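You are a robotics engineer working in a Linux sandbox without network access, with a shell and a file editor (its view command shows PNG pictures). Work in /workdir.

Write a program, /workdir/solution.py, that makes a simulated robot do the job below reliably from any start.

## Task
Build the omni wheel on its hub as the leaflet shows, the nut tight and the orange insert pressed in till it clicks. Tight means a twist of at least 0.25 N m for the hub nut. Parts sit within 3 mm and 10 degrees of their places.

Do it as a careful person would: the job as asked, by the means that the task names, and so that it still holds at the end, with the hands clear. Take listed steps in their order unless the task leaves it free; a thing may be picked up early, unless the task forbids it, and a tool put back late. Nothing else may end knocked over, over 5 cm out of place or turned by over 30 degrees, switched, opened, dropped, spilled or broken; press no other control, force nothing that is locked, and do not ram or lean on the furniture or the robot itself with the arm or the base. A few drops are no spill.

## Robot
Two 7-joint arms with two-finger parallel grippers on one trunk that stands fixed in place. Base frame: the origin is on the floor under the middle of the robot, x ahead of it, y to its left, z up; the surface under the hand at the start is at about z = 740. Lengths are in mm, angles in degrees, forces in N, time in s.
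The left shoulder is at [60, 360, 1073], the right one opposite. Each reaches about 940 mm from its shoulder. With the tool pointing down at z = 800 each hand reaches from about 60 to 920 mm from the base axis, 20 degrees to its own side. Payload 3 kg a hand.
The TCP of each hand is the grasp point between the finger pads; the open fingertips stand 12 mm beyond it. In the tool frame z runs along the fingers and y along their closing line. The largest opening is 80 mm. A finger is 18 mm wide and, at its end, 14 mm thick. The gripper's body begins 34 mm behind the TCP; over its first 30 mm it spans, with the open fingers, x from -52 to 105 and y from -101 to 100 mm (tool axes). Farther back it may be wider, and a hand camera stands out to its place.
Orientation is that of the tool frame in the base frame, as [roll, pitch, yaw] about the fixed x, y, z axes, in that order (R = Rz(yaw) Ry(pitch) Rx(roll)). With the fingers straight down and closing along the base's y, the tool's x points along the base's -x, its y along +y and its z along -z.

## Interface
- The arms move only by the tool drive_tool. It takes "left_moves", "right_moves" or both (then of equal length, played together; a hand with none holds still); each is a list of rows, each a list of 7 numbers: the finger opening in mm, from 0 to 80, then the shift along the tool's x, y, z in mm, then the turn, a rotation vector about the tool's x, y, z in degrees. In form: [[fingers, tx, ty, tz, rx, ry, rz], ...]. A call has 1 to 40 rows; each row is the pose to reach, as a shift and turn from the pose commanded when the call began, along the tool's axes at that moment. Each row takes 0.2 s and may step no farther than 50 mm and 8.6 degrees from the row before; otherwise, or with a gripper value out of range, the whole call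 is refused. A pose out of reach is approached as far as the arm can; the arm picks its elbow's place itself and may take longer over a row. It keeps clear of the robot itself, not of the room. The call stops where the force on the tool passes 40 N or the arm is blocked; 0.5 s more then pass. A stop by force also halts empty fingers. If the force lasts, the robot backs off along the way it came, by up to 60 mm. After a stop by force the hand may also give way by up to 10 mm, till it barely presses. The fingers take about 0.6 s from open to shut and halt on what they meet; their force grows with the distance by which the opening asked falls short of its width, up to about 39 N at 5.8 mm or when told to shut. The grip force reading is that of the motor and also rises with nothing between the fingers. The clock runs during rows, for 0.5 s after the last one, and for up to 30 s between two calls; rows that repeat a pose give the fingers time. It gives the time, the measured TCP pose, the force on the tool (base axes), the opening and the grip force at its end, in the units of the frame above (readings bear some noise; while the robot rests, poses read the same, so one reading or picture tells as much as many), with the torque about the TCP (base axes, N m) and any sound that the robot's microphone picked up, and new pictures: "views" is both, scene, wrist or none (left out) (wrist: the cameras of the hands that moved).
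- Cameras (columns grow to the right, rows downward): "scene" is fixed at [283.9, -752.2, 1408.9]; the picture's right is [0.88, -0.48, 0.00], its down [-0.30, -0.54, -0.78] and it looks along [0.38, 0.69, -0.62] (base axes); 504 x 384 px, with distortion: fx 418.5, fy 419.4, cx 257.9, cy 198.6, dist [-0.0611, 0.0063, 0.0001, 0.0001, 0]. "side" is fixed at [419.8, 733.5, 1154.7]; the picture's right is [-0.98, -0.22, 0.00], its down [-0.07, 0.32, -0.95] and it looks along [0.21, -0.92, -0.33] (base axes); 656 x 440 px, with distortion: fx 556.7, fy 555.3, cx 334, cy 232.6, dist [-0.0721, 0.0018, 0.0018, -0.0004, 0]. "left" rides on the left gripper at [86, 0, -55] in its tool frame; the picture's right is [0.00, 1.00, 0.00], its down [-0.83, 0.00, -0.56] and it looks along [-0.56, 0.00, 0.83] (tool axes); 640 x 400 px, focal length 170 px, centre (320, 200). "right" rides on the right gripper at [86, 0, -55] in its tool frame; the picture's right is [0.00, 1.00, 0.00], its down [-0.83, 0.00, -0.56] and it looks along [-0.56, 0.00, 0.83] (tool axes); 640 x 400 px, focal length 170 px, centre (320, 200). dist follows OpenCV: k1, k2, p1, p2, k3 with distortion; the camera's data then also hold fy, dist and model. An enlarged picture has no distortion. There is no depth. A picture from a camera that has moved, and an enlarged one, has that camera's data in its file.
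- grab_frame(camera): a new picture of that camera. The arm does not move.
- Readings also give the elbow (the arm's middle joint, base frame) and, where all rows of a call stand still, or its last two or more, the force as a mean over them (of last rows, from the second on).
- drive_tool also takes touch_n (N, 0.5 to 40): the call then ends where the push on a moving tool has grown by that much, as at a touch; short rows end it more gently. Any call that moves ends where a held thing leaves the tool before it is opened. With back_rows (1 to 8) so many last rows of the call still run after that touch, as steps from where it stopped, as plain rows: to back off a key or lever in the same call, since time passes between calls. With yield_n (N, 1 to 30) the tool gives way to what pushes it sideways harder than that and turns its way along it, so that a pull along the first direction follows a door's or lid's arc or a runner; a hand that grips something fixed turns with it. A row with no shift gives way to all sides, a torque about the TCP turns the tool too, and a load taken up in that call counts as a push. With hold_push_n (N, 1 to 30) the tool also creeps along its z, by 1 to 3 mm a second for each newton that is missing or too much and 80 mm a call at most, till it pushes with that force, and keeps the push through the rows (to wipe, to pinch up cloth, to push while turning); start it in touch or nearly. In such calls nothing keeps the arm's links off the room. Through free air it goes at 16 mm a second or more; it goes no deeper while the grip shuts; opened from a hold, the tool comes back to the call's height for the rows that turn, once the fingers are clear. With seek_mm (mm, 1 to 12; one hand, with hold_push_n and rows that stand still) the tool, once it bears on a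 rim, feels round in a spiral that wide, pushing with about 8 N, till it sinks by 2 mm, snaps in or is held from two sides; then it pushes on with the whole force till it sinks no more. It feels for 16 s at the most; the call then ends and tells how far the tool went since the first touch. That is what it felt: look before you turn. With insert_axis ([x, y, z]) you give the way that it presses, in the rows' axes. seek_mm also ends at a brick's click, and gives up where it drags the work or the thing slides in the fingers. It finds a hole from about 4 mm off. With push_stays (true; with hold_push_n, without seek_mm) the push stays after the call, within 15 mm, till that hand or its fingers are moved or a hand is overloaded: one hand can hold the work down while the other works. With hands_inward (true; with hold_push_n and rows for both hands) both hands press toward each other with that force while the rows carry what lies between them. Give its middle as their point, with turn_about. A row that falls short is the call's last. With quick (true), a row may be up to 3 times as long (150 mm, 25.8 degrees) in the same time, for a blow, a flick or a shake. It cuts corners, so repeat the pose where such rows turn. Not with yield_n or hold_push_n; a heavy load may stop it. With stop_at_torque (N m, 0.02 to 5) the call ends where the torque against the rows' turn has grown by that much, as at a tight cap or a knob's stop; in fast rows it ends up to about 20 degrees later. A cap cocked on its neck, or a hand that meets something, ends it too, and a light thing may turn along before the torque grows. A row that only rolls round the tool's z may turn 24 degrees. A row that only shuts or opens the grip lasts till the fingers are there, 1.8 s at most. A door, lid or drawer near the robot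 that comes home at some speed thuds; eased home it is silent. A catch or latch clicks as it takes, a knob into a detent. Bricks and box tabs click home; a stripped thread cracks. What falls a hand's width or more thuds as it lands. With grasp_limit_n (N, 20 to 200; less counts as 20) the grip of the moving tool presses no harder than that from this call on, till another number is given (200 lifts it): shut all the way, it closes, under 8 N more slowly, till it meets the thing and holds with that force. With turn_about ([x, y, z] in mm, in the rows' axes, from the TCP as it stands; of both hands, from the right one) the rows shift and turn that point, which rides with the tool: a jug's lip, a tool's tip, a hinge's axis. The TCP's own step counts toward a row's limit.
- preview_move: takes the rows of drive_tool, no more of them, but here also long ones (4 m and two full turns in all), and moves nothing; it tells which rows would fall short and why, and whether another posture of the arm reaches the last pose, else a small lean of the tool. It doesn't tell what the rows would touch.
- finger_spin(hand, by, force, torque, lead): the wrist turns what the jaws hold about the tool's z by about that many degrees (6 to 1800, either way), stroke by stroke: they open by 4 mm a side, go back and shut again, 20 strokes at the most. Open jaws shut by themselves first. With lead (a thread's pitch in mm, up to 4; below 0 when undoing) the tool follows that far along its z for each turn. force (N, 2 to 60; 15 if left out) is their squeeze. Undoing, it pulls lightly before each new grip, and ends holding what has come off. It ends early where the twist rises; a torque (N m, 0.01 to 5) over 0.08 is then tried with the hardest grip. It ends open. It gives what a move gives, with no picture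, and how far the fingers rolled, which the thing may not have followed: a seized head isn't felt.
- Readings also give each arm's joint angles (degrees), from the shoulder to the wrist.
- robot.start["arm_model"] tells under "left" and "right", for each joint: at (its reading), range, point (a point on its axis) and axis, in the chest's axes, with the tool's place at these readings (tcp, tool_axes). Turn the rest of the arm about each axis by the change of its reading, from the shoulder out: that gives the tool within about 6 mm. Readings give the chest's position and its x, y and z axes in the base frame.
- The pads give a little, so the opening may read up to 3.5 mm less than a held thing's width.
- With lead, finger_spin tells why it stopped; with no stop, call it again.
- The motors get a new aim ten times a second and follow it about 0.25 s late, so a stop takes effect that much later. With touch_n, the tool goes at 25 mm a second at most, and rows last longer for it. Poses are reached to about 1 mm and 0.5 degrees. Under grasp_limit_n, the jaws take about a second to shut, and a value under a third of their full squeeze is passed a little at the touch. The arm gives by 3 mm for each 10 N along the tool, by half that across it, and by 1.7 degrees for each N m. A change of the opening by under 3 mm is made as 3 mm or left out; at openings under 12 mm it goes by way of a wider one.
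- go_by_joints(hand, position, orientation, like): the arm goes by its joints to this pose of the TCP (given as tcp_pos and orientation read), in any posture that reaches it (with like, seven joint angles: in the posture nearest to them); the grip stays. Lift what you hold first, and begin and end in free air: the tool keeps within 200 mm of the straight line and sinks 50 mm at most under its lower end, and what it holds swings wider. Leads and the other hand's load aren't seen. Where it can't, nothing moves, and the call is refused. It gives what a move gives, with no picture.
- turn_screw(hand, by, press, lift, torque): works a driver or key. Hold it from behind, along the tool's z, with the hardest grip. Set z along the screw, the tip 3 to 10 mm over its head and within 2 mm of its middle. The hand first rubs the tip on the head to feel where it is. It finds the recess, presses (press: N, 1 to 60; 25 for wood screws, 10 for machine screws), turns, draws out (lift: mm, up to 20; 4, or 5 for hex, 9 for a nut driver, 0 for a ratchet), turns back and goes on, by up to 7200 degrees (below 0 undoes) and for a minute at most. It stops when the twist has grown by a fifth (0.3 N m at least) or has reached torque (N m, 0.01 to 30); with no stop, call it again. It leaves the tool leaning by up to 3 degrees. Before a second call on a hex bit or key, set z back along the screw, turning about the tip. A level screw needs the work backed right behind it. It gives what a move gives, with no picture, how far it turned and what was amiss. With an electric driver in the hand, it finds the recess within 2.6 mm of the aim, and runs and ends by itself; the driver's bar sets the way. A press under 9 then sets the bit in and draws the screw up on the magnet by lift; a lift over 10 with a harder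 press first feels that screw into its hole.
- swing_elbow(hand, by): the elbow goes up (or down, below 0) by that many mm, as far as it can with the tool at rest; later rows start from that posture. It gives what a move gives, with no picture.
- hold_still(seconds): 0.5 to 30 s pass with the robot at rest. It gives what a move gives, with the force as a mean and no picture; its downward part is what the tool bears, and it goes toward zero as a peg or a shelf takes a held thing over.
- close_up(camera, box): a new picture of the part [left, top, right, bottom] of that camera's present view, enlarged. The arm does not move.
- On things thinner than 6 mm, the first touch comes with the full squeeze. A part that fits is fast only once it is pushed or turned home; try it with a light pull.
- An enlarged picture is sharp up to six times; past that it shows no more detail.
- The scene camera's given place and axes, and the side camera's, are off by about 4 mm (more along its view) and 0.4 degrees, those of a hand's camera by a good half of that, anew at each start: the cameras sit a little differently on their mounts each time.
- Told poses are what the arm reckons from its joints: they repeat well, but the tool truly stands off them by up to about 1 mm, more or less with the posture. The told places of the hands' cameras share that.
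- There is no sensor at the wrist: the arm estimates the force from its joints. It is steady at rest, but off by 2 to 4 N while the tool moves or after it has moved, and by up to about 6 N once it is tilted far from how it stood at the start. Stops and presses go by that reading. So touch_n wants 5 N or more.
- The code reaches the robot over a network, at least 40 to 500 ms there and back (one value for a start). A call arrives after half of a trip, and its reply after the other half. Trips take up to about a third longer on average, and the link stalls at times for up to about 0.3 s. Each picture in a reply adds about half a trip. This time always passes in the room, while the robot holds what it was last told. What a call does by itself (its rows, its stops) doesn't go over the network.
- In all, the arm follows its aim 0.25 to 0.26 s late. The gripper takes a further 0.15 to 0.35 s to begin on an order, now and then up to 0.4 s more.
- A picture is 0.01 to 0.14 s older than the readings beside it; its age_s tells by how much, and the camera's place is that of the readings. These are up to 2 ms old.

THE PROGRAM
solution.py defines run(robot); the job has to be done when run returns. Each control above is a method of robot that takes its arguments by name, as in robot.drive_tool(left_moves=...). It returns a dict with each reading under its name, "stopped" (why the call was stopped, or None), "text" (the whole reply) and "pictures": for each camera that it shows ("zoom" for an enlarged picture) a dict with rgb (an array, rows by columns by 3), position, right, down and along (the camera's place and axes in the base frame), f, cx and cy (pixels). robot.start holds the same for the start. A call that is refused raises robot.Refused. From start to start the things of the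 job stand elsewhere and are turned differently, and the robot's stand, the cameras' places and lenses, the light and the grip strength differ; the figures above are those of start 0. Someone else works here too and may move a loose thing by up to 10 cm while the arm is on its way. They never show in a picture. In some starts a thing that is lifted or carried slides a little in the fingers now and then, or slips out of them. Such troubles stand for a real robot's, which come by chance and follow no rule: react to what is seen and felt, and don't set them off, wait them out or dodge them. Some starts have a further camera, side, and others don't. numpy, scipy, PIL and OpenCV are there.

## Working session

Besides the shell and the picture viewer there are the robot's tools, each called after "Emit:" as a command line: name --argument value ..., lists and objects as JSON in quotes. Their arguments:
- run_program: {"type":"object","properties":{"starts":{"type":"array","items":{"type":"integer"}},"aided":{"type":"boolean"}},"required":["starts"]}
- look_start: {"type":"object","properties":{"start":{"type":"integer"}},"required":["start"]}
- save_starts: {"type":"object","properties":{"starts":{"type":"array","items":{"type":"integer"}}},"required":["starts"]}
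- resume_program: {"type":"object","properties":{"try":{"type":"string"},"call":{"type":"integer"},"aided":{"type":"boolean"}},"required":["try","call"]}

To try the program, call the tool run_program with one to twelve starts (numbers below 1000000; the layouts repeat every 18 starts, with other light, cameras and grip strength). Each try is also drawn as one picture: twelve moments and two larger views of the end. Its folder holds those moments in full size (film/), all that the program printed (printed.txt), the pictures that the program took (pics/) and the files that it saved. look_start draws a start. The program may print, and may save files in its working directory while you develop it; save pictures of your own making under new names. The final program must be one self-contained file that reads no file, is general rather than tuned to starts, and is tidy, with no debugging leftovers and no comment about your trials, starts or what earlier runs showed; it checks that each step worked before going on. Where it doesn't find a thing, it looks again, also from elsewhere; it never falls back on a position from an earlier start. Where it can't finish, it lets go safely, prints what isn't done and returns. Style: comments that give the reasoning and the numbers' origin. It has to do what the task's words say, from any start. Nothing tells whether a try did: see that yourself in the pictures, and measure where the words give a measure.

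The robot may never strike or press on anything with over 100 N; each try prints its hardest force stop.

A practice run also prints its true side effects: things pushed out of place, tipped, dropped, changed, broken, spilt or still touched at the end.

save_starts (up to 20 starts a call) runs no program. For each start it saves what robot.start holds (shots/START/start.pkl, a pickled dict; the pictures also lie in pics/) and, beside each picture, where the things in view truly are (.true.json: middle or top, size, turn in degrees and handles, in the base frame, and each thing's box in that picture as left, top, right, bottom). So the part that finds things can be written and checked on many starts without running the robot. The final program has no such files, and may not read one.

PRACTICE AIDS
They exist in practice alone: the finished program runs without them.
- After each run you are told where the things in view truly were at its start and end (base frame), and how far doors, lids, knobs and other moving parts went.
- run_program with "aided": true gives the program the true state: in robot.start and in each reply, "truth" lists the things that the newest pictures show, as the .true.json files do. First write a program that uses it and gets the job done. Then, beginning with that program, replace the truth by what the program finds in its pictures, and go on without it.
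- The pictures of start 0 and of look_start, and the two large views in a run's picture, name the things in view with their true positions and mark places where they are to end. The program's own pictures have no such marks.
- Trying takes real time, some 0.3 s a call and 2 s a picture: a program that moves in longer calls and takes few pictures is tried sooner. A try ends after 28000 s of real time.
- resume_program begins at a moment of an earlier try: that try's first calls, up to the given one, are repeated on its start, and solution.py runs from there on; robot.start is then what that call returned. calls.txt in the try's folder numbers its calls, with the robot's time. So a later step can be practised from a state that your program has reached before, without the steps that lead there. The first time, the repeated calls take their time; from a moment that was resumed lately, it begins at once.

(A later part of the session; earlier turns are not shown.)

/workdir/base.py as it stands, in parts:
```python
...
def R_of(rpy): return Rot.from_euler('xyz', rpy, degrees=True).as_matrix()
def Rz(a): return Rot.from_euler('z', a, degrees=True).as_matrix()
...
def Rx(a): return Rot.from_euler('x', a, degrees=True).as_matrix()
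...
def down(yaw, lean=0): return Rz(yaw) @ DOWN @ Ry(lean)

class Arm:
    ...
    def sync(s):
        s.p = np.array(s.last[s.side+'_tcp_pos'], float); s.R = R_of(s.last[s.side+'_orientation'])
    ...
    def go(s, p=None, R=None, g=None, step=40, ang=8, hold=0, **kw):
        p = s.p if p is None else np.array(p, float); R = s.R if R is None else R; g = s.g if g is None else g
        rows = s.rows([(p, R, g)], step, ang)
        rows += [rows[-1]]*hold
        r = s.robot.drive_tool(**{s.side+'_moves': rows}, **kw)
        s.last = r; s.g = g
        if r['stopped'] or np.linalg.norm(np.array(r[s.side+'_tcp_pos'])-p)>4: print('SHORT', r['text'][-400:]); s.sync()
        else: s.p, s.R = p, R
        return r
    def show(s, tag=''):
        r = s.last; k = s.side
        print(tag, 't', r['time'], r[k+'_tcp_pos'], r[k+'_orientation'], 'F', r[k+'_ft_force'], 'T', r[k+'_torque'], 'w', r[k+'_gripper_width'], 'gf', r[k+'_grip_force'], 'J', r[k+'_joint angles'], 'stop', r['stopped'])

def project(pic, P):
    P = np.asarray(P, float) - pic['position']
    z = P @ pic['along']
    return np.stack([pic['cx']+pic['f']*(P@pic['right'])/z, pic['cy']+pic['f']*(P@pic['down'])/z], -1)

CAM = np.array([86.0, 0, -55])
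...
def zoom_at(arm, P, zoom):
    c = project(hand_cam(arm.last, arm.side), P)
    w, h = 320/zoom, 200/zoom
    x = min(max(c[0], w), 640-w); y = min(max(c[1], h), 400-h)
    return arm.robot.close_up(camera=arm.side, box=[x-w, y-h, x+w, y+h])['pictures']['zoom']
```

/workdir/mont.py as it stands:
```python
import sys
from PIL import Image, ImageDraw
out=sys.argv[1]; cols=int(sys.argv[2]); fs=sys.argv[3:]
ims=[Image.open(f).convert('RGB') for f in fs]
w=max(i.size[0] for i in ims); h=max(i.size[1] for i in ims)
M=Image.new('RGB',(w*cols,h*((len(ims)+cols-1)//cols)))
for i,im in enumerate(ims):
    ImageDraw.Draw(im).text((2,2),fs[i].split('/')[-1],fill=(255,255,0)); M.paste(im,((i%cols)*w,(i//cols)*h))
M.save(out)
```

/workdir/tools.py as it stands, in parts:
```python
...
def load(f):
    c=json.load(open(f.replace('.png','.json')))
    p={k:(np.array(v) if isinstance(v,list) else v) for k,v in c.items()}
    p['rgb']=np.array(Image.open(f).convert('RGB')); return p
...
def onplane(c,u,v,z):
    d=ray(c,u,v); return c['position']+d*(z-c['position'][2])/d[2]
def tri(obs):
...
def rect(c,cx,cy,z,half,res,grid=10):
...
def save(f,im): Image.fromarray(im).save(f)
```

View /workdir/w/a.png

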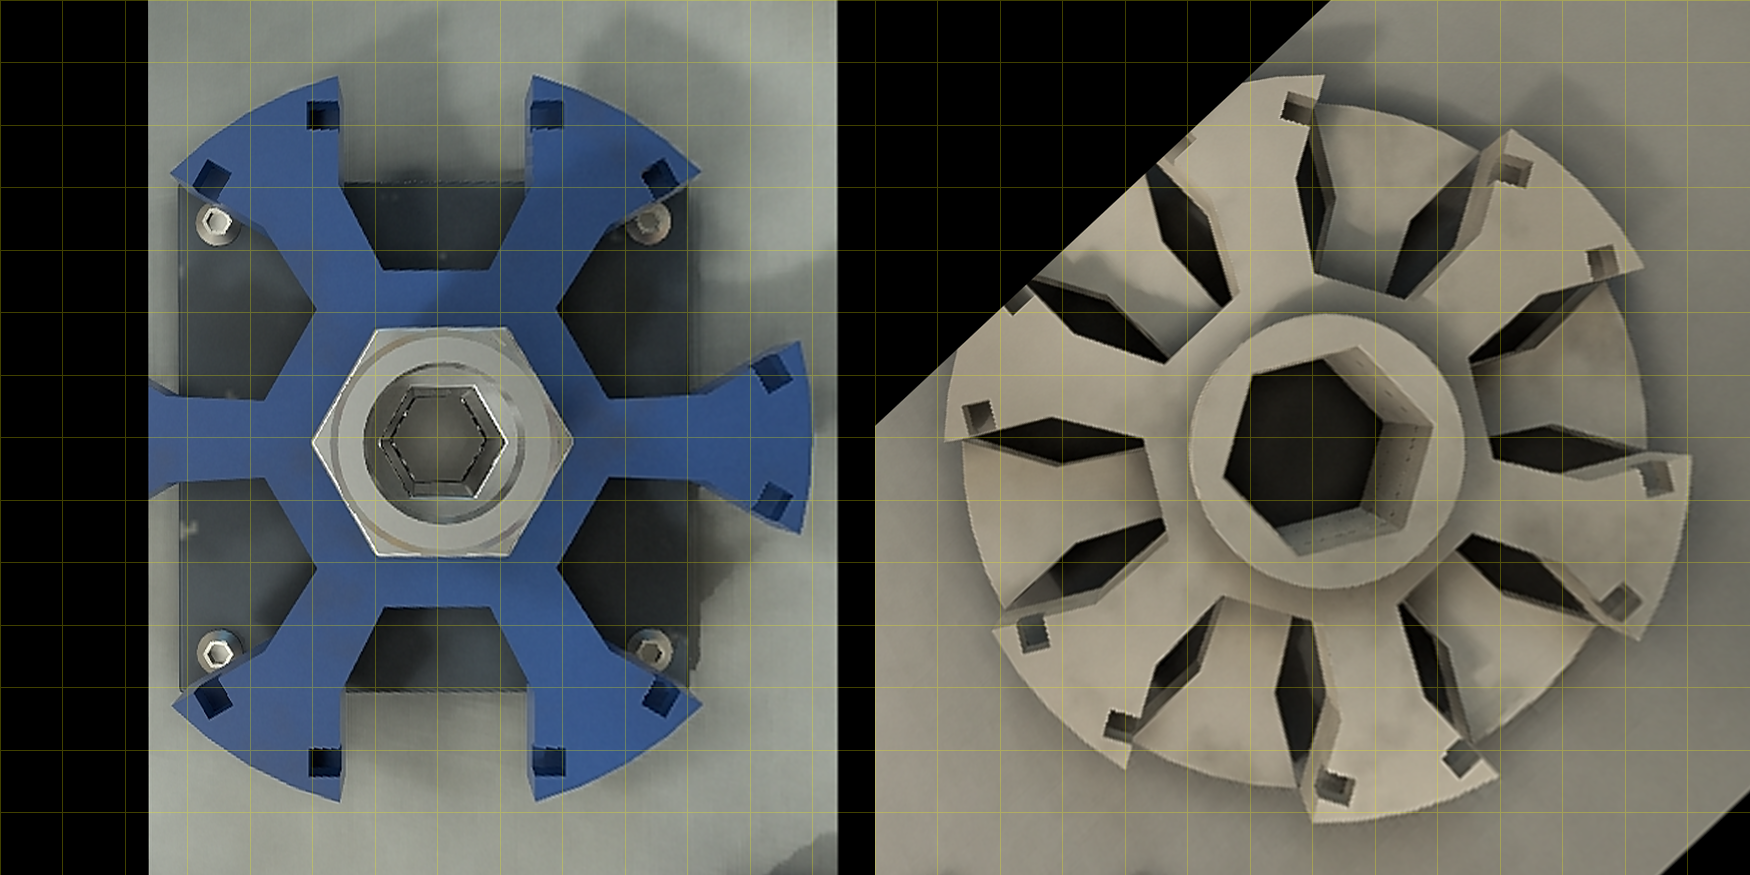

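View /workdir/w/b.png

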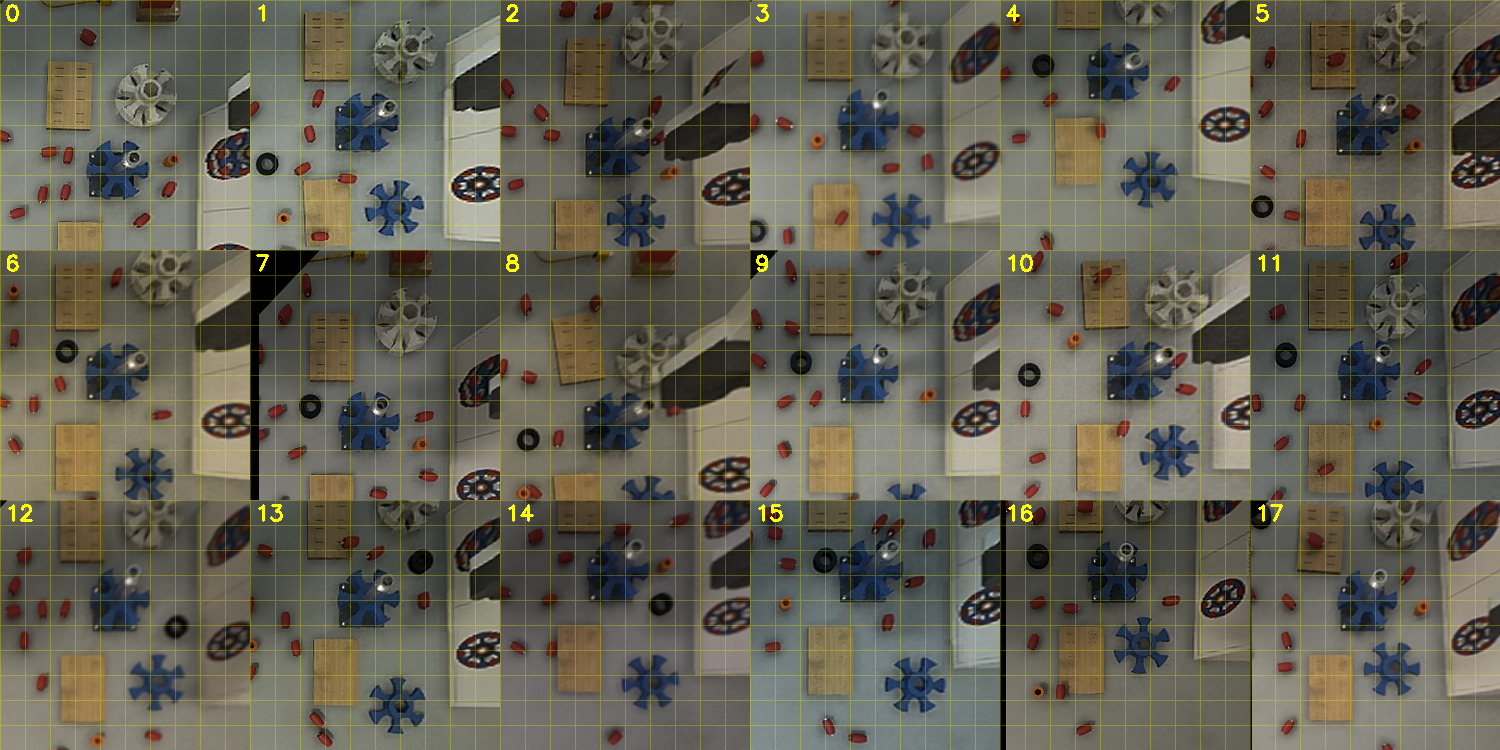

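```bash
cd /workdir && python3 - <<'EOF'
from tools import *
import pickle
rows=[]
for i in range(18):
    L=load(f'shots/{i}/pics/000_left.png'); R=load(f'shots/{i}/pics/000_right.png')
    im=rect(R,660,0,740,480,2.0,0); im2=rect(L,660,0,740,480,2.0,0)
    ymid=(L['position'][1]+R['position'][1])/2
    k=int((480-ymid)/2); im[:k]=im2[:k]
    im=np.ascontiguousarray(im[:,70:400])
    seen={}
    for c in ('scene','side','left','right'):
        for t in json.load(open(f'shots/{i}/pics/000_{c}.true.json'))['things']:
            seen[(t['name'],tuple(t['centre']))]=t
    for (n,c),t in seen.items():
        cv2.circle(im,(int((c[0]-180)/2-70),int((480-c[1])/2)),12,(255,255,0),1)
    print(i,[(int(c[0]),int(c[1]),int(c[2]),int(t['yaw']),t['tilt']) for (n,c),t in seen.items() if 'roller' in n and (c[2]!=750 or c[0]>740 or c[0]<400 or abs(c[1])>380)])
    cv2.putText(im,str(i),(5,20),0,.7,(255,255,0),2)
    rows.append(im)
save('w/b.png',np.vstack([np.hstack(rows[i*6:i*6+6]) for i in range(3)]))
EOF
```

```text
0 [(810, -124, 750, 154, 0), (380, -25, 750, 75, 0), (752, -190, 750, 132, 0)]
1 [(849, 297, 750, 89, 0), (657, -101, 758, -96, 12), (600, -222, 758, -87, 6)]
2 [(785, 62, 750, 168, 0), (810, -344, 750, -48, 0), (798, -6, 750, -49, 0)]
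3 [(822, -65, 750, 9, 0), (760, 284, 750, -48, 0), (746, -77, 750, -87, 0), (798, 1, 750, 63, 0), (640, -185, 758, -34, 12)]
4 [(790, 394, 750, -161, 0), (661, 299, 758, -164, 0), (523, 434, 750, -53, 0), (688, 400, 750, -98, 0), (817, 93, 750, 147, 0), (661, -9, 758, 7, 0)]
5 [(630, 153, 758, 97, 0), (796, 50, 750, 56, 0)]
6 [(798, -73, 750, 98, 0)]
7 [(818, -67, 750, 98, 0), (589, -422, 750, -11, 0), (827, -196, 750, 76, 0)]
8 [(657, 172, 753, 3, 28), (827, -50, 750, -7, 0), (566, -391, 750, -20, 0), (761, -385, 750, 162, 0)]
9 []
10 [(838, 42, 750, 141, 0), (670, 215, 758, 112, 0), (713, -105, 758, 162, 0), (854, -19, 750, 73, 0)]
11 [(761, 254, 750, -63, 0), (813, 29, 750, 133, 0), (793, -37, 750, 66, 0), (606, -189, 758, -62, 0)]
12 [(769, -219, 750, 77, 0)]
13 [(634, 391, 750, 127, 0), (659, 186, 758, 96, 12), (819, 66, 750, 8, 0)]
14 [(567, 397, 750, 128, 0), (834, 232, 750, -78, 0)]
15 [(754, 212, 750, -44, 0), (824, 189, 750, 180, 0), (793, 99, 750, -79, 0)]
16 [(532, 449, 750, 20, 0), (627, 254, 758, 89, 0), (532, 384, 750, 13, 0), (574, -134, 758, -2, 0), (811, 61, 750, -86, 0)]
17 [(785, 128, 750, -36, 0), (586, 194, 758, 65, 0), (744, -254, 750, 27, 0)]
```

View /workdir/w/b.png

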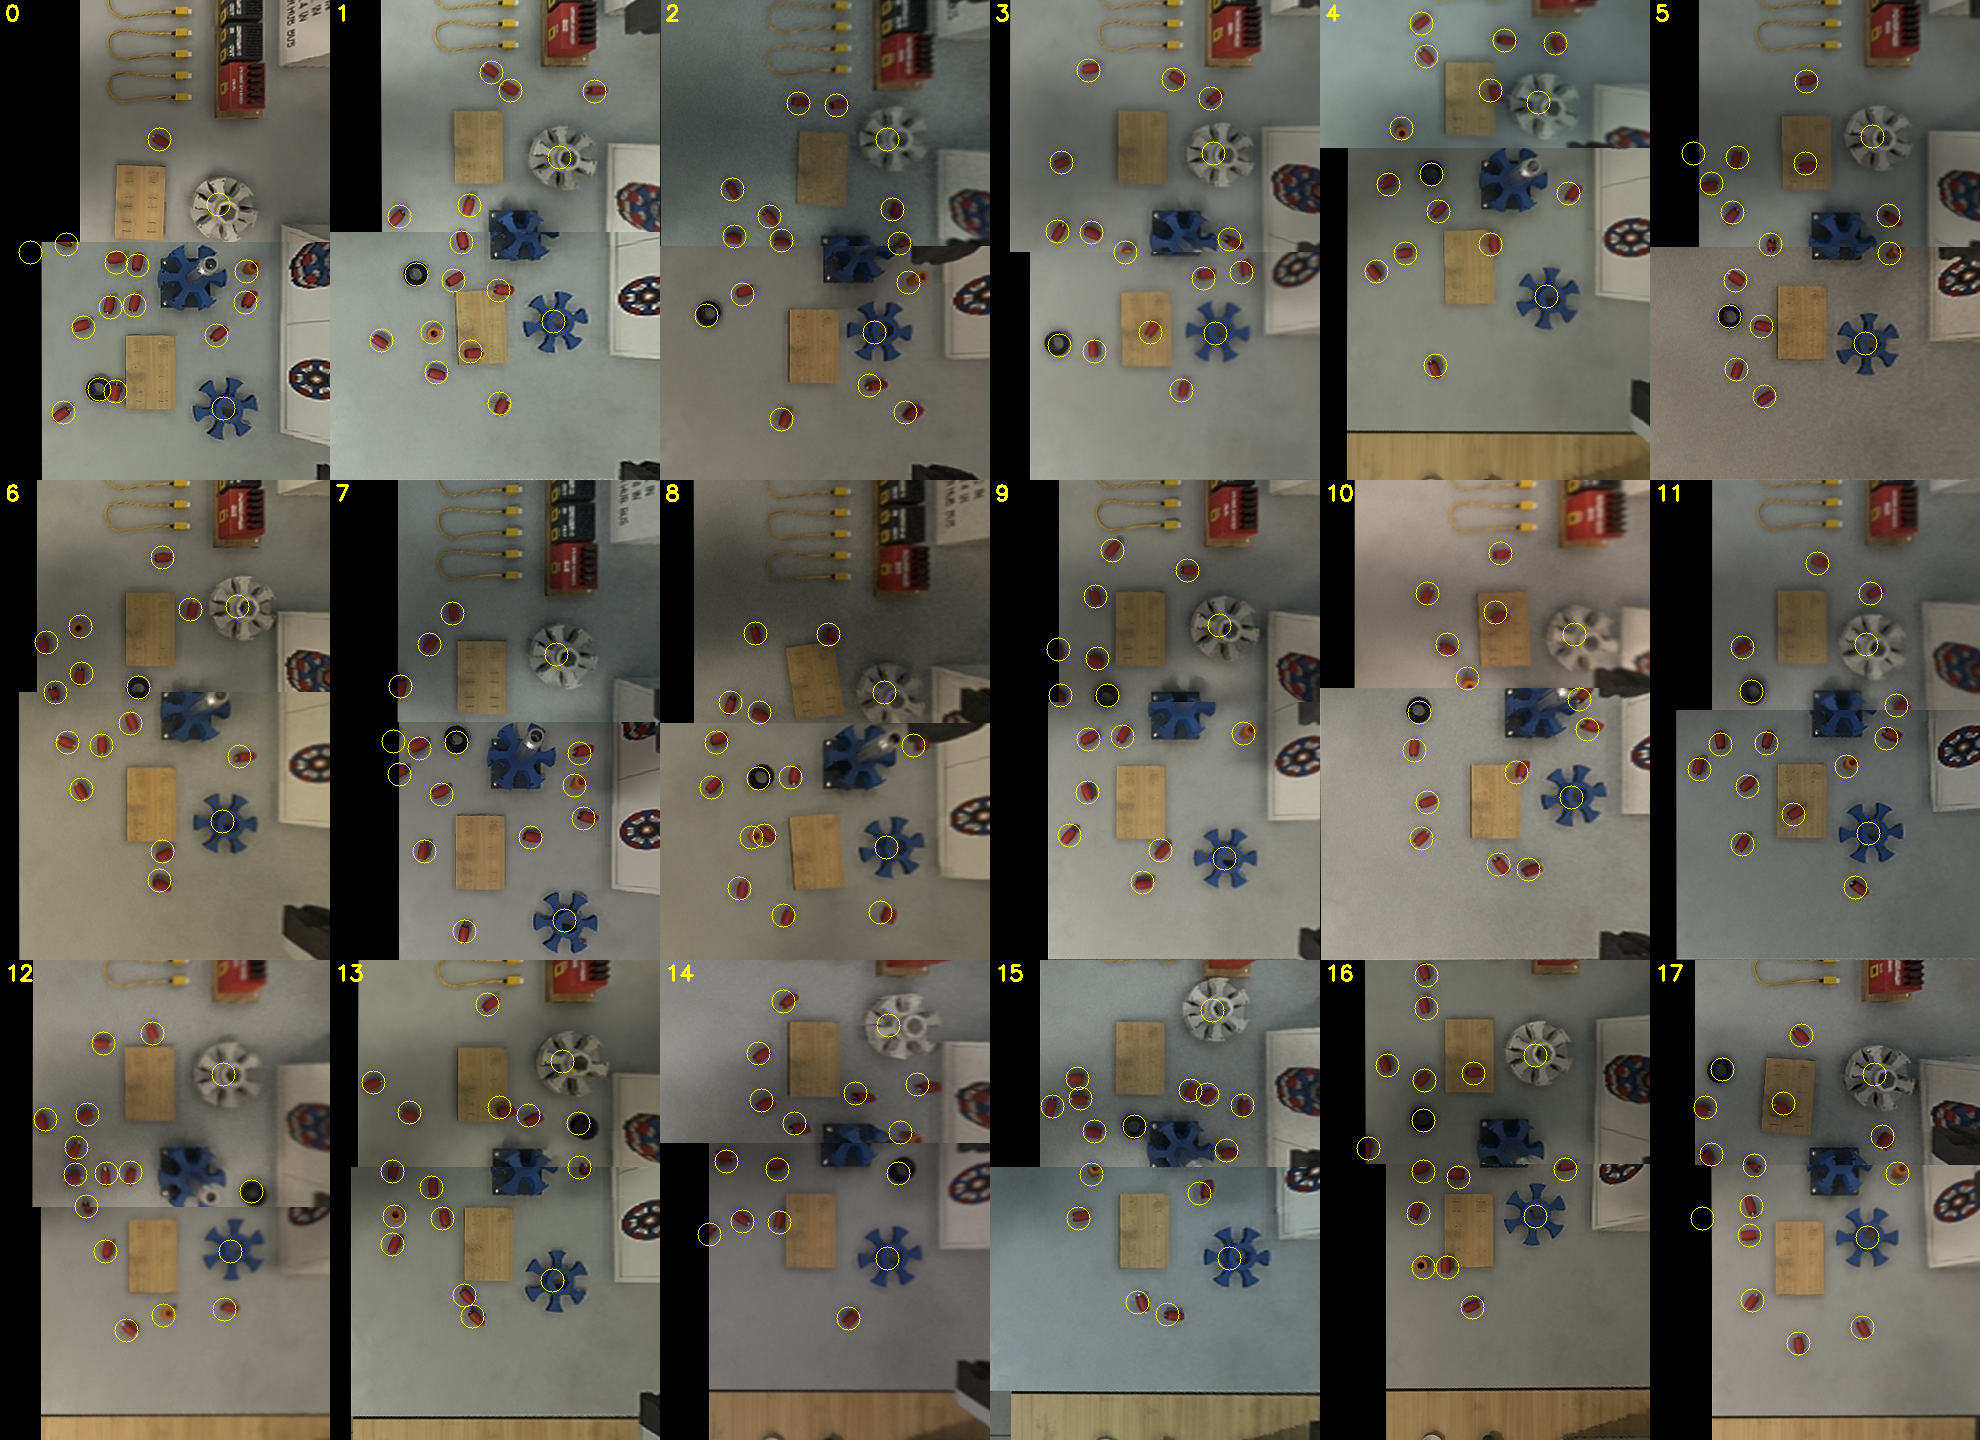

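```bash
cd /workdir && python3 - <<'EOF'
s=open('base.py').read()
s=s.replace("""        if r['stopped'] or np.linalg.norm(np.array(r[s.side+'_tcp_pos'])-p)>4: print('SHORT', r['text'][-400:]); s.sync()
        else: s.p, s.R = p, R
""","""        s.sync(); s.err=np.r_[s.p-p, Rot.from_matrix(s.R@R.T).as_rotvec(degrees=True)]
""")
open('base.py','w').write(s)
EOF
cat base.py > solution.py && cat >> solution.py <<'EOF'
np.set_printoptions(precision=2, suppress=True, linewidth=150)
def run(robot):
    A = Arm(robot,'right'); L = Arm(robot,'left')
    def tst(P,R):
        A.go(P,R); print('far',A.err)
        for i in range(3): A.go(P,R); print(' fix',A.err)
        A.go(np.array(P)-[0,0,12],R,step=4); print(' down',A.err)
        for i in range(2): A.go(np.array(P)-[0,0,12],R); print(' fix',A.err)
        for d in ([.5,0,-12],[1,0,-12],[.5,0,-12],[0,0,-12],[0,.5,-12],[0,0,-12]):
            A.go(np.array(P)+d,R); print('  step',d,A.err, A.last['right_ft_force'])
    tst([640,-100,900],down(0))
    tst([740,-60,880],down(60)@Rx(25))
    r=robot.hold_still(seconds=2); print(r['text'])
    print(robot.preview_move(right_moves=[[80,-200,0,0,0,0,0]]))
    print(robot.preview_move(right_moves=[[80,0,0,-20,0,0,0]])['text'])
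    # finger shape: the left camera looks at the right hand
    A.go([560,-60,900],down(90),g=20,hold=3)
    R=Rz(-90)@down(0,-45)
    L.go(np.array([560,130,935])-R@CAM,R,hold=2); L.show()
    zoom_at(L,A.p+[0,0,20],1.6); zoom_at(L,A.p+[0,0,10],4); 
    A.go(g=80,hold=4); zoom_at(L,A.p+[0,0,20],1.6)
    A.go(g=0,hold=6); zoom_at(L,A.p+[0,0,10],4); robot.grab_frame(camera='right')
    A.go([560,-100,900],down(0),g=20,hold=3); zoom_at(L,A.p+[0,0,20],1.6); zoom_at(L,A.p+[0,0,10],4); robot.grab_frame(camera='right'); A.show()
    c=project(robot.start['pictures']['scene'],A.p+[0,0,60]); robot.close_up(camera='scene',box=[c[0]-100,c[1]-76,c[0]+100,c[1]+76])
EOF
```

```text
(no output)
```

Emit:
run_program --starts '[0]'

```text
start 0: the program ran to its end; ended at 42 s after 43 calls; force stops 0; side effects: none; picture: runs/005_start0/film.png
truly, at the start (base frame, mm): white middle plate middle [757.0, 72.0, 755.0], turned 104.0 degrees; blue top plate middle [766.0, -336.0, 749.0], turned -170.0 degrees; red roller middle [810.0, -124.0, 750.0], turned 154.0 degrees; red roller middle [638.0, 201.0, 750.0], turned -120.0 degrees; red roller middle [486.0, -174.0, 750.0], turned 107.0 degrees; red roller middle [595.0, -51.0, 750.0], turned -11.0 degrees; red roller middle [553.0, -44.0, 750.0], turned -81.0 degrees; red roller middle [540.0, -134.0, 750.0], turned -12.0 degrees; red roller middle [380.0, -25.0, 750.0], turned 75.0 degrees; red roller middle [752.0, -190.0, 750.0], turned 132.0 degrees; red roller middle [453.0, -9.0, 750.0], turned 72.0 degrees; red roller middle [551.0, -303.0, 750.0], turned -10.0 degrees; red roller middle [588.0, -130.0, 750.0], turned -15.0 degrees; red roller middle [446.0, -345.0, 750.0], turned -56.0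 degrees; hub nut middle [518.0, -298.0, 745.0], turned -81.0 degrees; orange hub insert middle [813.0, -63.0, 749.0], turned -60.0 degrees
truly, at the end (base frame, mm): white middle plate middle [757.0, 72.0, 755.0], turned 104.0 degrees; blue top plate middle [766.0, -336.0, 749.0], turned -170.0 degrees; red roller middle [810.0, -124.0, 750.0], turned 154.0 degrees; red roller middle [638.0, 201.0, 750.0], turned -120.0 degrees; red roller middle [486.0, -174.0, 750.0], turned 107.0 degrees; red roller middle [595.0, -51.0, 750.0], turned -11.0 degrees; red roller middle [553.0, -44.0, 750.0], turned -81.0 degrees; red roller middle [540.0, -134.0, 750.0], turned -12.0 degrees; red roller middle [380.0, -25.0, 750.0], turned 75.0 degrees; red roller middle [752.0, -190.0, 750.0], turned 132.0 degrees; red roller middle [453.0, -9.0, 750.0], turned 72.0 degrees; red roller middle [551.0, -303.0, 750.0], turned -10.0 degrees; red roller middle [588.0, -130.0, 750.0], turned -15.0 degrees; red roller middle [446.0, -345.0, 750.0], turned -56.0 degrees; hub nut middle [518.0, -298.0, 745.0], turned -81.0 degrees; orange hub insert middle [813.0, -63.0, 749.0], turned -60.0 degrees
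 1.9]
  step [0.5, 0, -12] [ 0.2  0.8  0.6  0.  -0.  -0. ] [0.6, -0.9, -0.3]
  step [0, 0, -12] [ 0.5 -0.7  0.4  0.  -0.  -0. ] [1.8, -1.0, 0.1]
  step [0, 0.5, -12] [-0.3  0.3 -0.7  0.  -0.  -0. ] [1.8, -1.6, 0.0]
  step [0, 0, -12] [-0.2 -0.3  0.5  0.  -0.  -0. ] [0.3, -1.2, -1.2]
far [ 0.5  0.9 -0.2 -0.  -0.   0.3]
 fix [-0.4  -0.6   0.5   0.09 -0.05 -0.4 ]
 fix [ 0.2   0.3  -0.7   0.09 -0.05  0.2 ]
 fix [-0.2   0.1   0.6   0.09 -0.05  0.2 ]
 down [-0.2 -0.9 -0.9 -0.  -0.  -0.4]
 fix [ 0.3   0.4   0.5   0.09 -0.05  0.1 ]
 fix [ 0.2  0.4  0.4 -0.  -0.   0.1]
  step [0.5, 0, -12] [-0.4  0.2 -0.8 -0.  -0.   0.1] [-1.6, -0.2, -1.1]
  step [1, 0, -12] [ 0.1  -0.2   0.3   0.14  0.04  0.1 ] [-2.1, 1.1, -1.1]
  step [0.5, 0, -12] [-0.2  -0.4   0.2  -0.43  0.25 -0.4 ] [-1.3, 0.3, -1.2]
  step [0, 0, -12] [ 0.3   0.3  -0.3   0.09 -0.05  0.1 ] [-0.3, 0.3, -2.1]
  step [0, 0.5, -12] [ 0.3  -0.3  -0.2   0.09 -0.05  0.1 ] [-0.3, 0.3, -2.2]
  step [0, 0, -12] [-0.8  0.7 -0.3 -0.  -0.   0.1] [0.4, -0.6, -1.6]
time: 26.9
left_tcp_pos: [662.9, 213.6, 1048.2]
left_orientation: [180.0, 0.1, -180.0]
left_ft_force: [-0.9, 0.0, 0.2]
left_mean force: [-0.77, 0.01, 0.29]
left_torque: [-0.04, 0.06, 0.06]
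left_gripper_width: 80.0
left_grip_force: 0.0
left_joint angles: [9.2, 13.6, 4.8, 104.2, -1.3, 62.2, 14.5]
left_elbow: [211.0, 327.9, 1360.9]
right_tcp_pos: [739.3, -59.3, 867.7]
right_orientation: [-155.0, 0.1, -119.9]
right_ft_force: [0.4, -0.6, -1.5]
right_mean force: [0.38, -0.58, -1.47]
right_torque: [0.21, -0.12, -0.05]
right_gripper_width: 80.0
right_grip_force: 0.2
right_joint angles: [24.3, 43.0, 2.7, 89.2, -36.9, 39.1, -6.8]
right_elbow: [310.1, -243.0, 1247.9]
chest position: [0.1, 0.1, 1073.0]
chest axes: [[1.0, 0.0, 0.0], [0.0, 1.0, 0.0], [0.0, 0.0, 1.0]]
{'stopped': None, 'text': 'right hand would fall short: row 1 (row 1: the arm would meet the other arm; short by 112.0 mm and 0.0 degrees; no clear posture reaches the last pose from here)', 'right hand would fall short': 'row 1 (row 1: the arm would meet the other arm; short by 112.0 mm and 0.0 degrees; no clear posture reaches the last pose from here)', 'pictures': {}}
every row is in reach
 t 33.0 [559.8, 29.9, 956.9] [-179.9, 45.1, 90.1] F [2.1, -0.9, -1.6] T [0.04, 0.45, -0.21] w 80.0 gf 0.0 J [-0.4, 15.0, 28.6, 125.2, 63.0, 37.1, -114.6] stop None
 t 41.9 [560.1, -100.6, 900.5] [-179.8, -0.1, 179.8] F [0.4, 2.1, 0.3] T [-0.26, 0.04, -0.03] w 19.9 gf 0.1 J [15.8, 16.9, 11.7, 124.1, -5.4, 39.7, 31.3] stop None
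```

```bash
cd /workdir && d=$(ls -d runs/* | tail -1); cat $d/printed.txt | cut -c1-600; python3 mont.py w/a.png 3 $(ls $d/pics/*.png | tail -n +5)
```

```text
far [ 0.  -0.6  0.7 -0.1  0.1 -0.1]
 fix [ 0.1 -0.1 -0.1  0.  -0.  -0. ]
 fix [ 0.1 -0.1  0.   0.  -0.  -0. ]
 fix [ 0.1 -0.1  0.   0.  -0.  -0. ]
 down [-0.5  0.6  0.   0.  -0.  -0. ]
 fix [ 0.3 -0.2 -0.5  0.  -0.  -0. ]
 fix [ 0.3 -0.1 -0.4  0.  -0.  -0. ]
  step [0.5, 0, -12] [-0.1  0.   0.6  0.  -0.  -0. ] [0.3, 0.5, 1.0]
  step [1, 0, -12] [-0.6 -0.1 -0.6  0.  -0.  -0. ] [0.9, 0.4, 1.9]
  step [0.5, 0, -12] [ 0.2  0.8  0.6  0.  -0.  -0. ] [0.6, -0.9, -0.3]
  step [0, 0, -12] [ 0.5 -0.7  0.4  0.  -0.  -0. ] [1.8, -1.0, 0.1]
  step [0, 0.5, -12] [-0.3  0.3 -0.7  0.  -0.  -0. ] [1.8, -1.6, 0.0]
  step [0, 0, -12] [-0.2 -0.3  0.5  0.  -0.  -0. ] [0.3, -1.2, -1.2]
far [ 0.5  0.9 -0.2 -0.  -0.   0.3]
 fix [-0.4  -0.6   0.5   0.09 -0.05 -0.4 ]
 fix [ 0.2   0.3  -0.7   0.09 -0.05  0.2 ]
 fix [-0.2   0.1   0.6   0.09 -0.05  0.2 ]
 down [-0.2 -0.9 -0.9 -0.  -0.  -0.4]
 fix [ 0.3   0.4   0.5   0.09 -0.05  0.1 ]
 fix [ 0.2  0.4  0.4 -0.  -0.   0.1]
  step [0.5, 0, -12] [-0.4  0.2 -0.8 -0.  -0.   0.1] [-1.6, -0.2, -1.1]
  step [1, 0, -12] [ 0.1  -0.2   0.3   0.14  0.04  0.1 ] [-2.1, 1.1, -1.1]
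  step [0.5, 0, -12] [-0.2  -0.4   0.2  -0.43  0.25 -0.4 ] [-1.3, 0.3, -1.2]
  step [0, 0, -12] [ 0.3   0.3  -0.3   0.09 -0.05  0.1 ] [-0.3, 0.3, -2.1]
  step [0, 0.5, -12] [ 0.3  -0.3  -0.2   0.09 -0.05  0.1 ] [-0.3, 0.3, -2.2]
  step [0, 0, -12] [-0.8  0.7 -0.3 -0.  -0.   0.1] [0.4, -0.6, -1.6]
time: 26.9
left_tcp_pos: [662.9, 213.6, 1048.2]
left_orientation: [180.0, 0.1, -180.0]
left_ft_force: [-0.9, 0.0, 0.2]
left_mean force: [-0.77, 0.01, 0.29]
left_torque: [-0.04, 0.06, 0.06]
left_gripper_width: 80.0
left_grip_force: 0.0
left_joint angles: [9.2, 13.6, 4.8, 104.2, -1.3, 62.2, 14.5]
left_elbow: [211.0, 327.9, 1360.9]
right_tcp_pos: [739.3, -59.3, 867.7]
right_orientation: [-155.0, 0.1, -119.9]
right_ft_force: [0.4, -0.6, -1.5]
right_mean force: [0.38, -0.58, -1.47]
right_torque: [0.21, -0.12, -0.05]
right_gripper_width: 80.0
right_grip_force: 0.2
right_joint angles: [24.3, 43.0, 2.7, 89.2, -36.9, 39.1, -6.8]
right_elbow: [310.1, -243.0, 1247.9]
chest position: [0.1, 0.1, 1073.0]
chest axes: [[1.0, 0.0, 0.0], [0.0, 1.0, 0.0], [0.0, 0.0, 1.0]]
{'stopped': None, 'text': 'right hand would fall short: row 1 (row 1: the arm would meet the other arm; short by 112.0 mm and 0.0 degrees; no clear posture reaches the last pose from here)', 'right hand would fall short': 'row 1 (row 1: the arm would meet the other arm; short by 112.0 mm and 0.0 degrees; no clear posture reaches the last pose from here)', 'pictures': {}}
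every row is in reach
 t 33.0 [559.8, 29.9, 956.9] [-179.9, 45.1, 90.1] F [2.1, -0.9, -1.6] T [0.04, 0.45, -0.21] w 80.0 gf 0.0 J [-0.4, 15.0, 28.6, 125.2, 63.0, 37.1, -114.6] stop None
 t 41.9 [560.1, -100.6, 900.5] [-179.8, -0.1, 179.8] F [0.4, 2.1, 0.3] T [-0.26, 0.04, -0.03] w 19.9 gf 0.1 J [15.8, 16.9, 11.7, 124.1, -5.4, 39.7, 31.3] stop None
```

View /workdir/w/a.png

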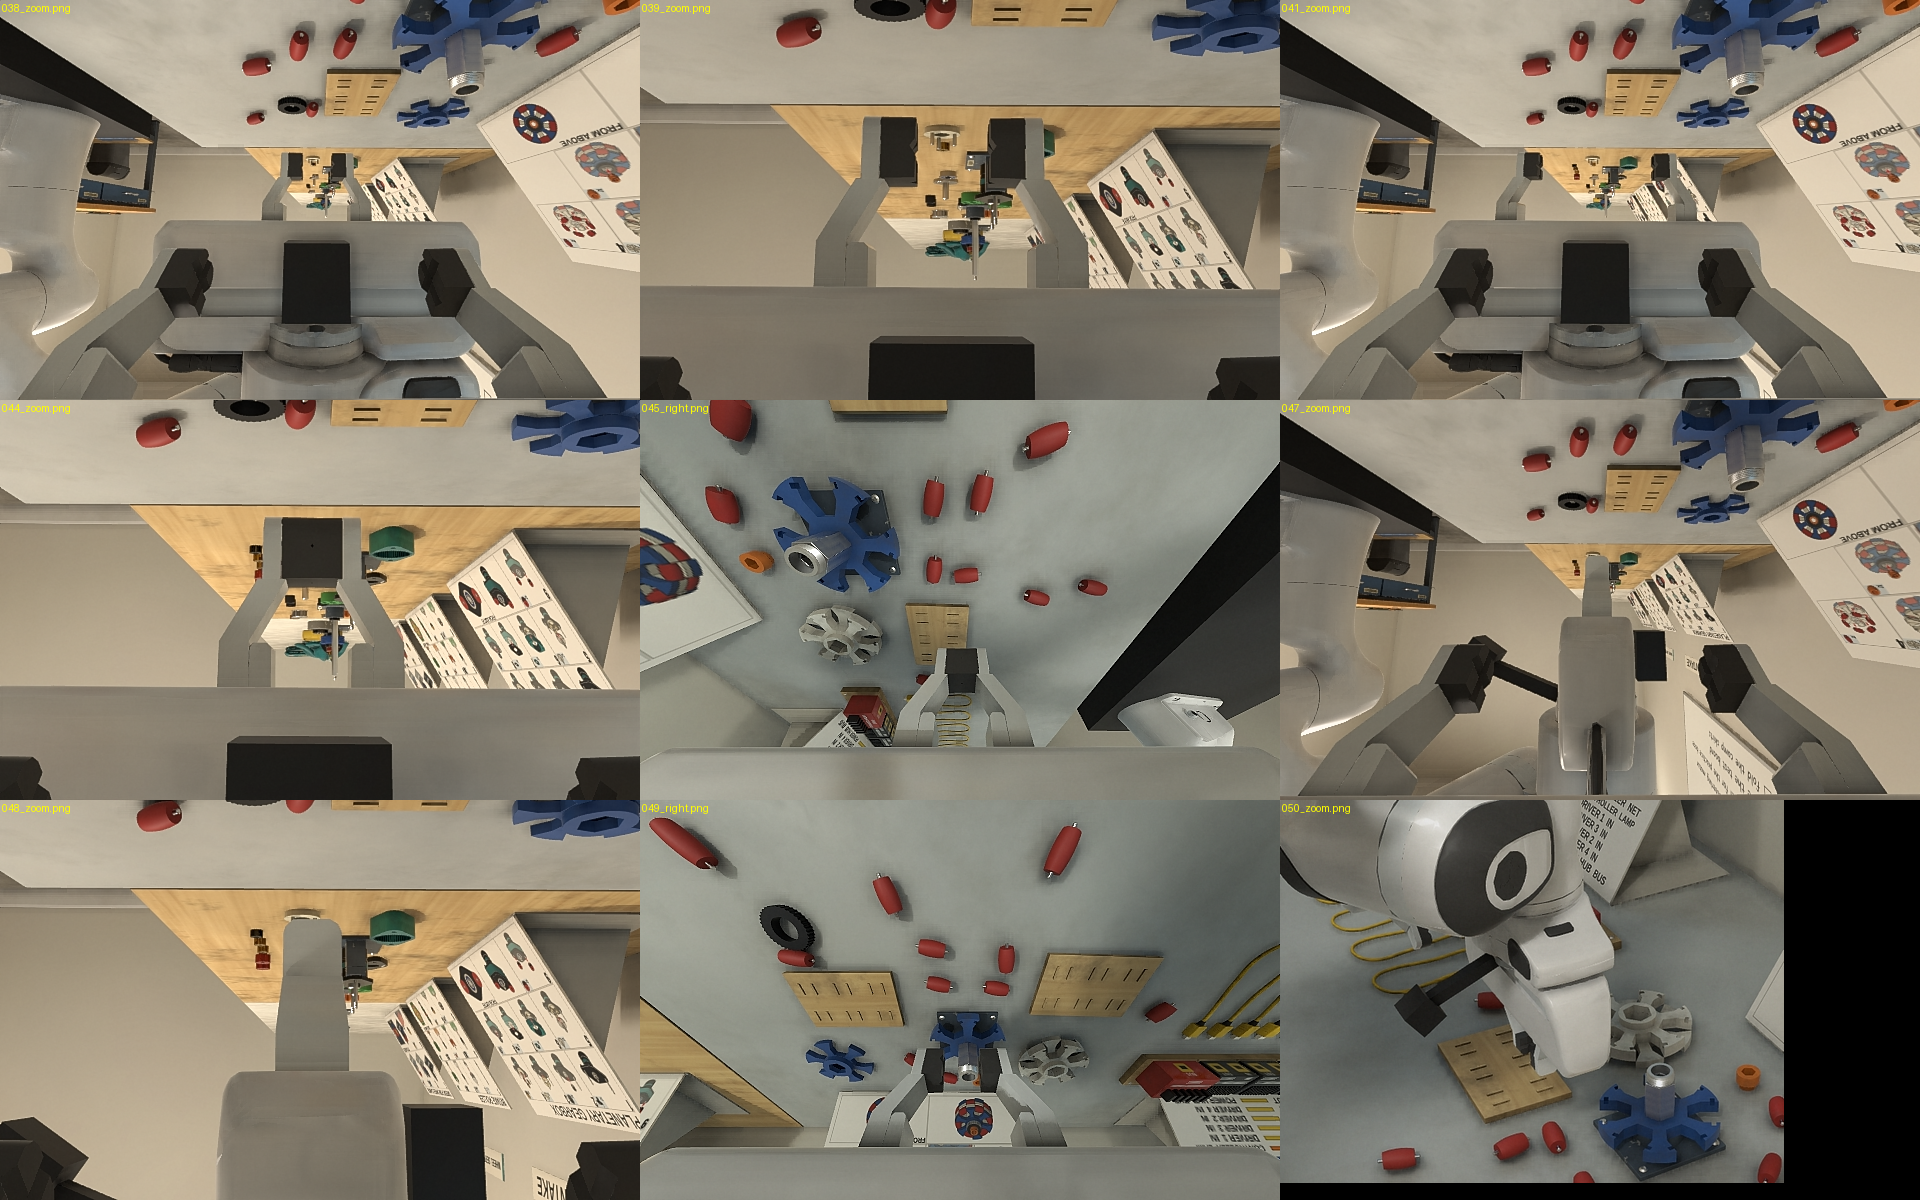

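```bash
cd /workdir && cat base.py > solution.py && cat >> solution.py <<'EOF'
np.set_printoptions(precision=2, suppress=True, linewidth=150)
def run(robot):
    A = Arm(robot,'right'); L = Arm(robot,'left')
    P=np.array([740,-60,890.]); R=down(60)@Rx(25)
    A.go(P,R); cum=np.zeros(3)
    def step(d,n=1,hold=0,**kw):
        nonlocal cum
        d=np.array(d,float); cum=cum+d
        rows=[[80]+list(R.T@d*(i+1)/n)+[0,0,0] for i in range(n)]; rows+=[rows[-1]]*hold
        r=robot.drive_tool(right_moves=rows,**kw)
        print(cum, np.array(r['right_tcp_pos'])-P-cum, Rot.from_matrix(R_of(r['right_orientation'])@R.T).as_rotvec(degrees=True), r['right_ft_force'], r['time'])
    print('zero'); [step([0,0,0]) for i in range(3)]
    print('x .2'); [step([.2,0,0]) for i in range(10)]
    print('x -.2'); [step([-.2,0,0]) for i in range(10)]
    print('y .2'); [step([0,.2,0]) for i in range(8)]
    print('z -2'); [step([0,0,-2]) for i in range(8)]
    print('up/down'); 
    for i in range(4): step([0,0,15],2); step([0,0,-15],4)
    print('up/down hold'); 
    for i in range(4): step([0,0,15],2,8); step([0,0,-15],4,8)
    print('up/down slow'); 
    for i in range(3): step([0,0,15],30); step([0,0,-15],30)
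EOF
```

```text
(no output)
```

Emit:
run_program --starts '[0]'

```text
start 0: the program ran to its end; ended at 104 s after 62 calls; force stops 0; side effects: none; picture: runs/006_start0/film.png
truly, at the start (base frame, mm): white middle plate middle [757.0, 72.0, 755.0], turned 104.0 degrees; blue top plate middle [766.0, -336.0, 749.0], turned -170.0 degrees; red roller middle [810.0, -124.0, 750.0], turned 154.0 degrees; red roller middle [638.0, 201.0, 750.0], turned -120.0 degrees; red roller middle [486.0, -174.0, 750.0], turned 107.0 degrees; red roller middle [595.0, -51.0, 750.0], turned -11.0 degrees; red roller middle [553.0, -44.0, 750.0], turned -81.0 degrees; red roller middle [540.0, -134.0, 750.0], turned -12.0 degrees; red roller middle [380.0, -25.0, 750.0], turned 75.0 degrees; red roller middle [752.0, -190.0, 750.0], turned 132.0 degrees; red roller middle [453.0, -9.0, 750.0], turned 72.0 degrees; red roller middle [551.0, -303.0, 750.0], turned -10.0 degrees; red roller middle [588.0, -130.0, 750.0], turned -15.0 degrees; red roller middle [446.0, -345.0, 750.0], turned -56.0 degrees; hub nut middle [518.0, -298.0, 745.0], turned -81.0 degrees; orange hub insert middle [813.0, -63.0, 749.0], turned -60.0 degrees
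truly, at the end (base frame, mm): white middle plate middle [757.0, 72.0, 755.0], turned 104.0 degrees; blue top plate middle [766.0, -336.0, 749.0], turned -170.0 degrees; red roller middle [810.0, -124.0, 750.0], turned 154.0 degrees; red roller middle [638.0, 201.0, 750.0], turned -120.0 degrees; red roller middle [486.0, -174.0, 750.0], turned 107.0 degrees; red roller middle [595.0, -51.0, 750.0], turned -11.0 degrees; red roller middle [553.0, -44.0, 750.0], turned -81.0 degrees; red roller middle [540.0, -134.0, 750.0], turned -12.0 degrees; red roller middle [380.0, -25.0, 750.0], turned 75.0 degrees; red roller middle [752.0, -190.0, 750.0], turned 132.0 degrees; red roller middle [453.0, -9.0, 750.0], turned 72.0 degrees; red roller middle [551.0, -303.0, 750.0], turned -10.0 degrees; red roller middle [588.0, -130.0, 750.0], turned -15.0 degrees; red roller middle [446.0, -345.0, 750.0], turned -56.0 degrees; hub nut middle [518.0, -298.0, 745.0], turned -81.0 degrees; orange hub insert middle [813.0, -63.0, 749.0], turned -60.0 degrees
.1] [-0.09  0.05 -0.2 ] [-0.4, -0.4, -1.1] 26.1
[0.  1.6 0. ] [ 0.5 -0.9 -0.1] [-0.09  0.05 -0.2 ] [-0.4, -0.4, -1.1] 26.9
z -2
[ 0.   1.6 -2. ] [ 0.7 -0.5 -0.3] [-0.09  0.05 -0.2 ] [-0.2, 0.5, -0.2] 27.6
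[ 0.   1.6 -4. ] [ 0.5 -0.6 -0.1] [-0.09  0.05 -0.2 ] [0.0, 1.0, 0.1] 28.4
[ 0.   1.6 -6. ] [ 0.4 -0.6  0. ] [-0.09  0.05 -0.2 ] [0.3, 1.7, -0.2] 29.2
[ 0.   1.6 -8. ] [ 0.6 -0.4  0. ] [-0.09  0.05 -0.2 ] [-0.4, 1.6, 0.6] 30.0
[  0.    1.6 -10. ] [ 0.7 -0.6 -0.1] [-0.09  0.05 -0.2 ] [-0.2, 1.9, 1.0] 30.8
[  0.    1.6 -12. ] [ 0.6 -0.6 -0.2] [-0.09  0.05 -0.2 ] [0.1, 0.8, 0.9] 31.5
[  0.    1.6 -14. ] [ 0.5 -0.7 -0.3] [-0.09  0.05 -0.2 ] [0.4, 0.8, 0.9] 32.3
[  0.    1.6 -16. ] [ 0.5 -0.6 -0.1] [-0.09  0.05 -0.2 ] [0.4, 1.7, 0.8] 33.1
up/down
[ 0.   1.6 -1. ] [ 0.4 -0.1 -0.6] [-0.09  0.05 -0.2 ] [0.1, -0.2, -1.7] 34.1
[  0.    1.6 -16. ] [ 1.  -0.3  0.2] [-0.09  0.05 -0.2 ] [-2.1, -0.1, 0.6] 35.5
[ 0.   1.6 -1. ] [-0.  -0.6 -0.5] [-0.09  0.05 -0.2 ] [-0.2, -0.2, -0.8] 36.5
[  0.    1.6 -16. ] [ 0.5 -0.5 -0.2] [-0.09  0.05 -0.2 ] [-0.5, -0.1, 1.0] 37.8
[ 0.   1.6 -1. ] [ 0.3 -0.4 -0.1] [-0.09  0.05 -0.2 ] [-0.7, -0.3, -2.2] 38.8
[  0.    1.6 -16. ] [ 1.  -0.4  0.4] [-0.09  0.05 -0.2 ] [0.3, 0.5, 0.9] 40.2
[ 0.   1.6 -1. ] [ 0.7 -0.3 -0.4] [-0.09  0.05 -0.2 ] [-1.2, -0.8, -1.6] 41.2
[  0.    1.6 -16. ] [ 0.2 -0.2  0.1] [-0.09  0.05 -0.2 ] [-0.8, -0.2, -1.0] 42.6
up/down hold
[ 0.   1.6 -1. ] [ 0.4  0.2 -0.1] [-0.09  0.05 -0.2 ] [-0.2, 1.1, -2.4] 45.2
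[  0.    1.6 -16. ] [ 0.9 -0.1  0.3] [-0.09  0.05 -0.2 ] [0.1, 0.2, -0.1] 48.1
[ 0.   1.6 -1. ] [ 0.8 -0.8 -0.6] [-0.09  0.05 -0.2 ] [-0.2, 0.6, -2.6] 50.7
[  0.    1.6 -16. ] [ 0.3 -0.6  0.1] [-0.09  0.05 -0.2 ] [-0.2, 0.7, 0.9] 53.7
[ 0.   1.6 -1. ] [ 0.6 -0.5 -0.3] [-0.09  0.05 -0.2 ] [-0.6, 2.1, -2.6] 56.3
[  0.    1.6 -16. ] [ 0.8 -0.6  0. ] [-0.09  0.05 -0.2 ] [-0.4, -1.2, -0.3] 59.3
[ 0.   1.6 -1. ] [ 0.4 -0.5 -0.3] [-0.09  0.05 -0.2 ] [0.0, 0.3, -2.2] 61.9
[  0.    1.6 -16. ] [ 0.4 -0.4  0.3] [-0.09  0.05 -0.2 ] [-0.2, 0.0, 0.8] 64.9
up/down slow
[ 0.   1.6 -1. ] [ 0.4 -0.5 -0.2] [-0.09  0.05 -0.2 ] [0.6, 0.3, -3.4] 71.5
[  0.    1.6 -16. ] [ 0.8 -0.5  0.3] [-0.09  0.05 -0.2 ] [0.1, 0.1, 1.3] 78.0
[ 0.   1.6 -1. ] [ 0.5 -0.5 -0.3] [-0.09  0.05 -0.2 ] [0.3, 0.0, -3.2] 84.6
[  0.    1.6 -16. ] [ 0.9 -0.5 -0.4] [-0.09  0.05 -0.2 ] [0.6, 0.0, 0.4] 91.2
[ 0.   1.6 -1. ] [ 0.9 -0.1  0.1] [-0.09  0.05 -0.2 ] [-0.2, 0.5, -2.5] 97.8
[  0.    1.6 -16. ] [ 0.5 -0.3  0.3] [-0.09  0.05 -0.2 ] [-1.4, -1.3, 0.3] 104.4
```

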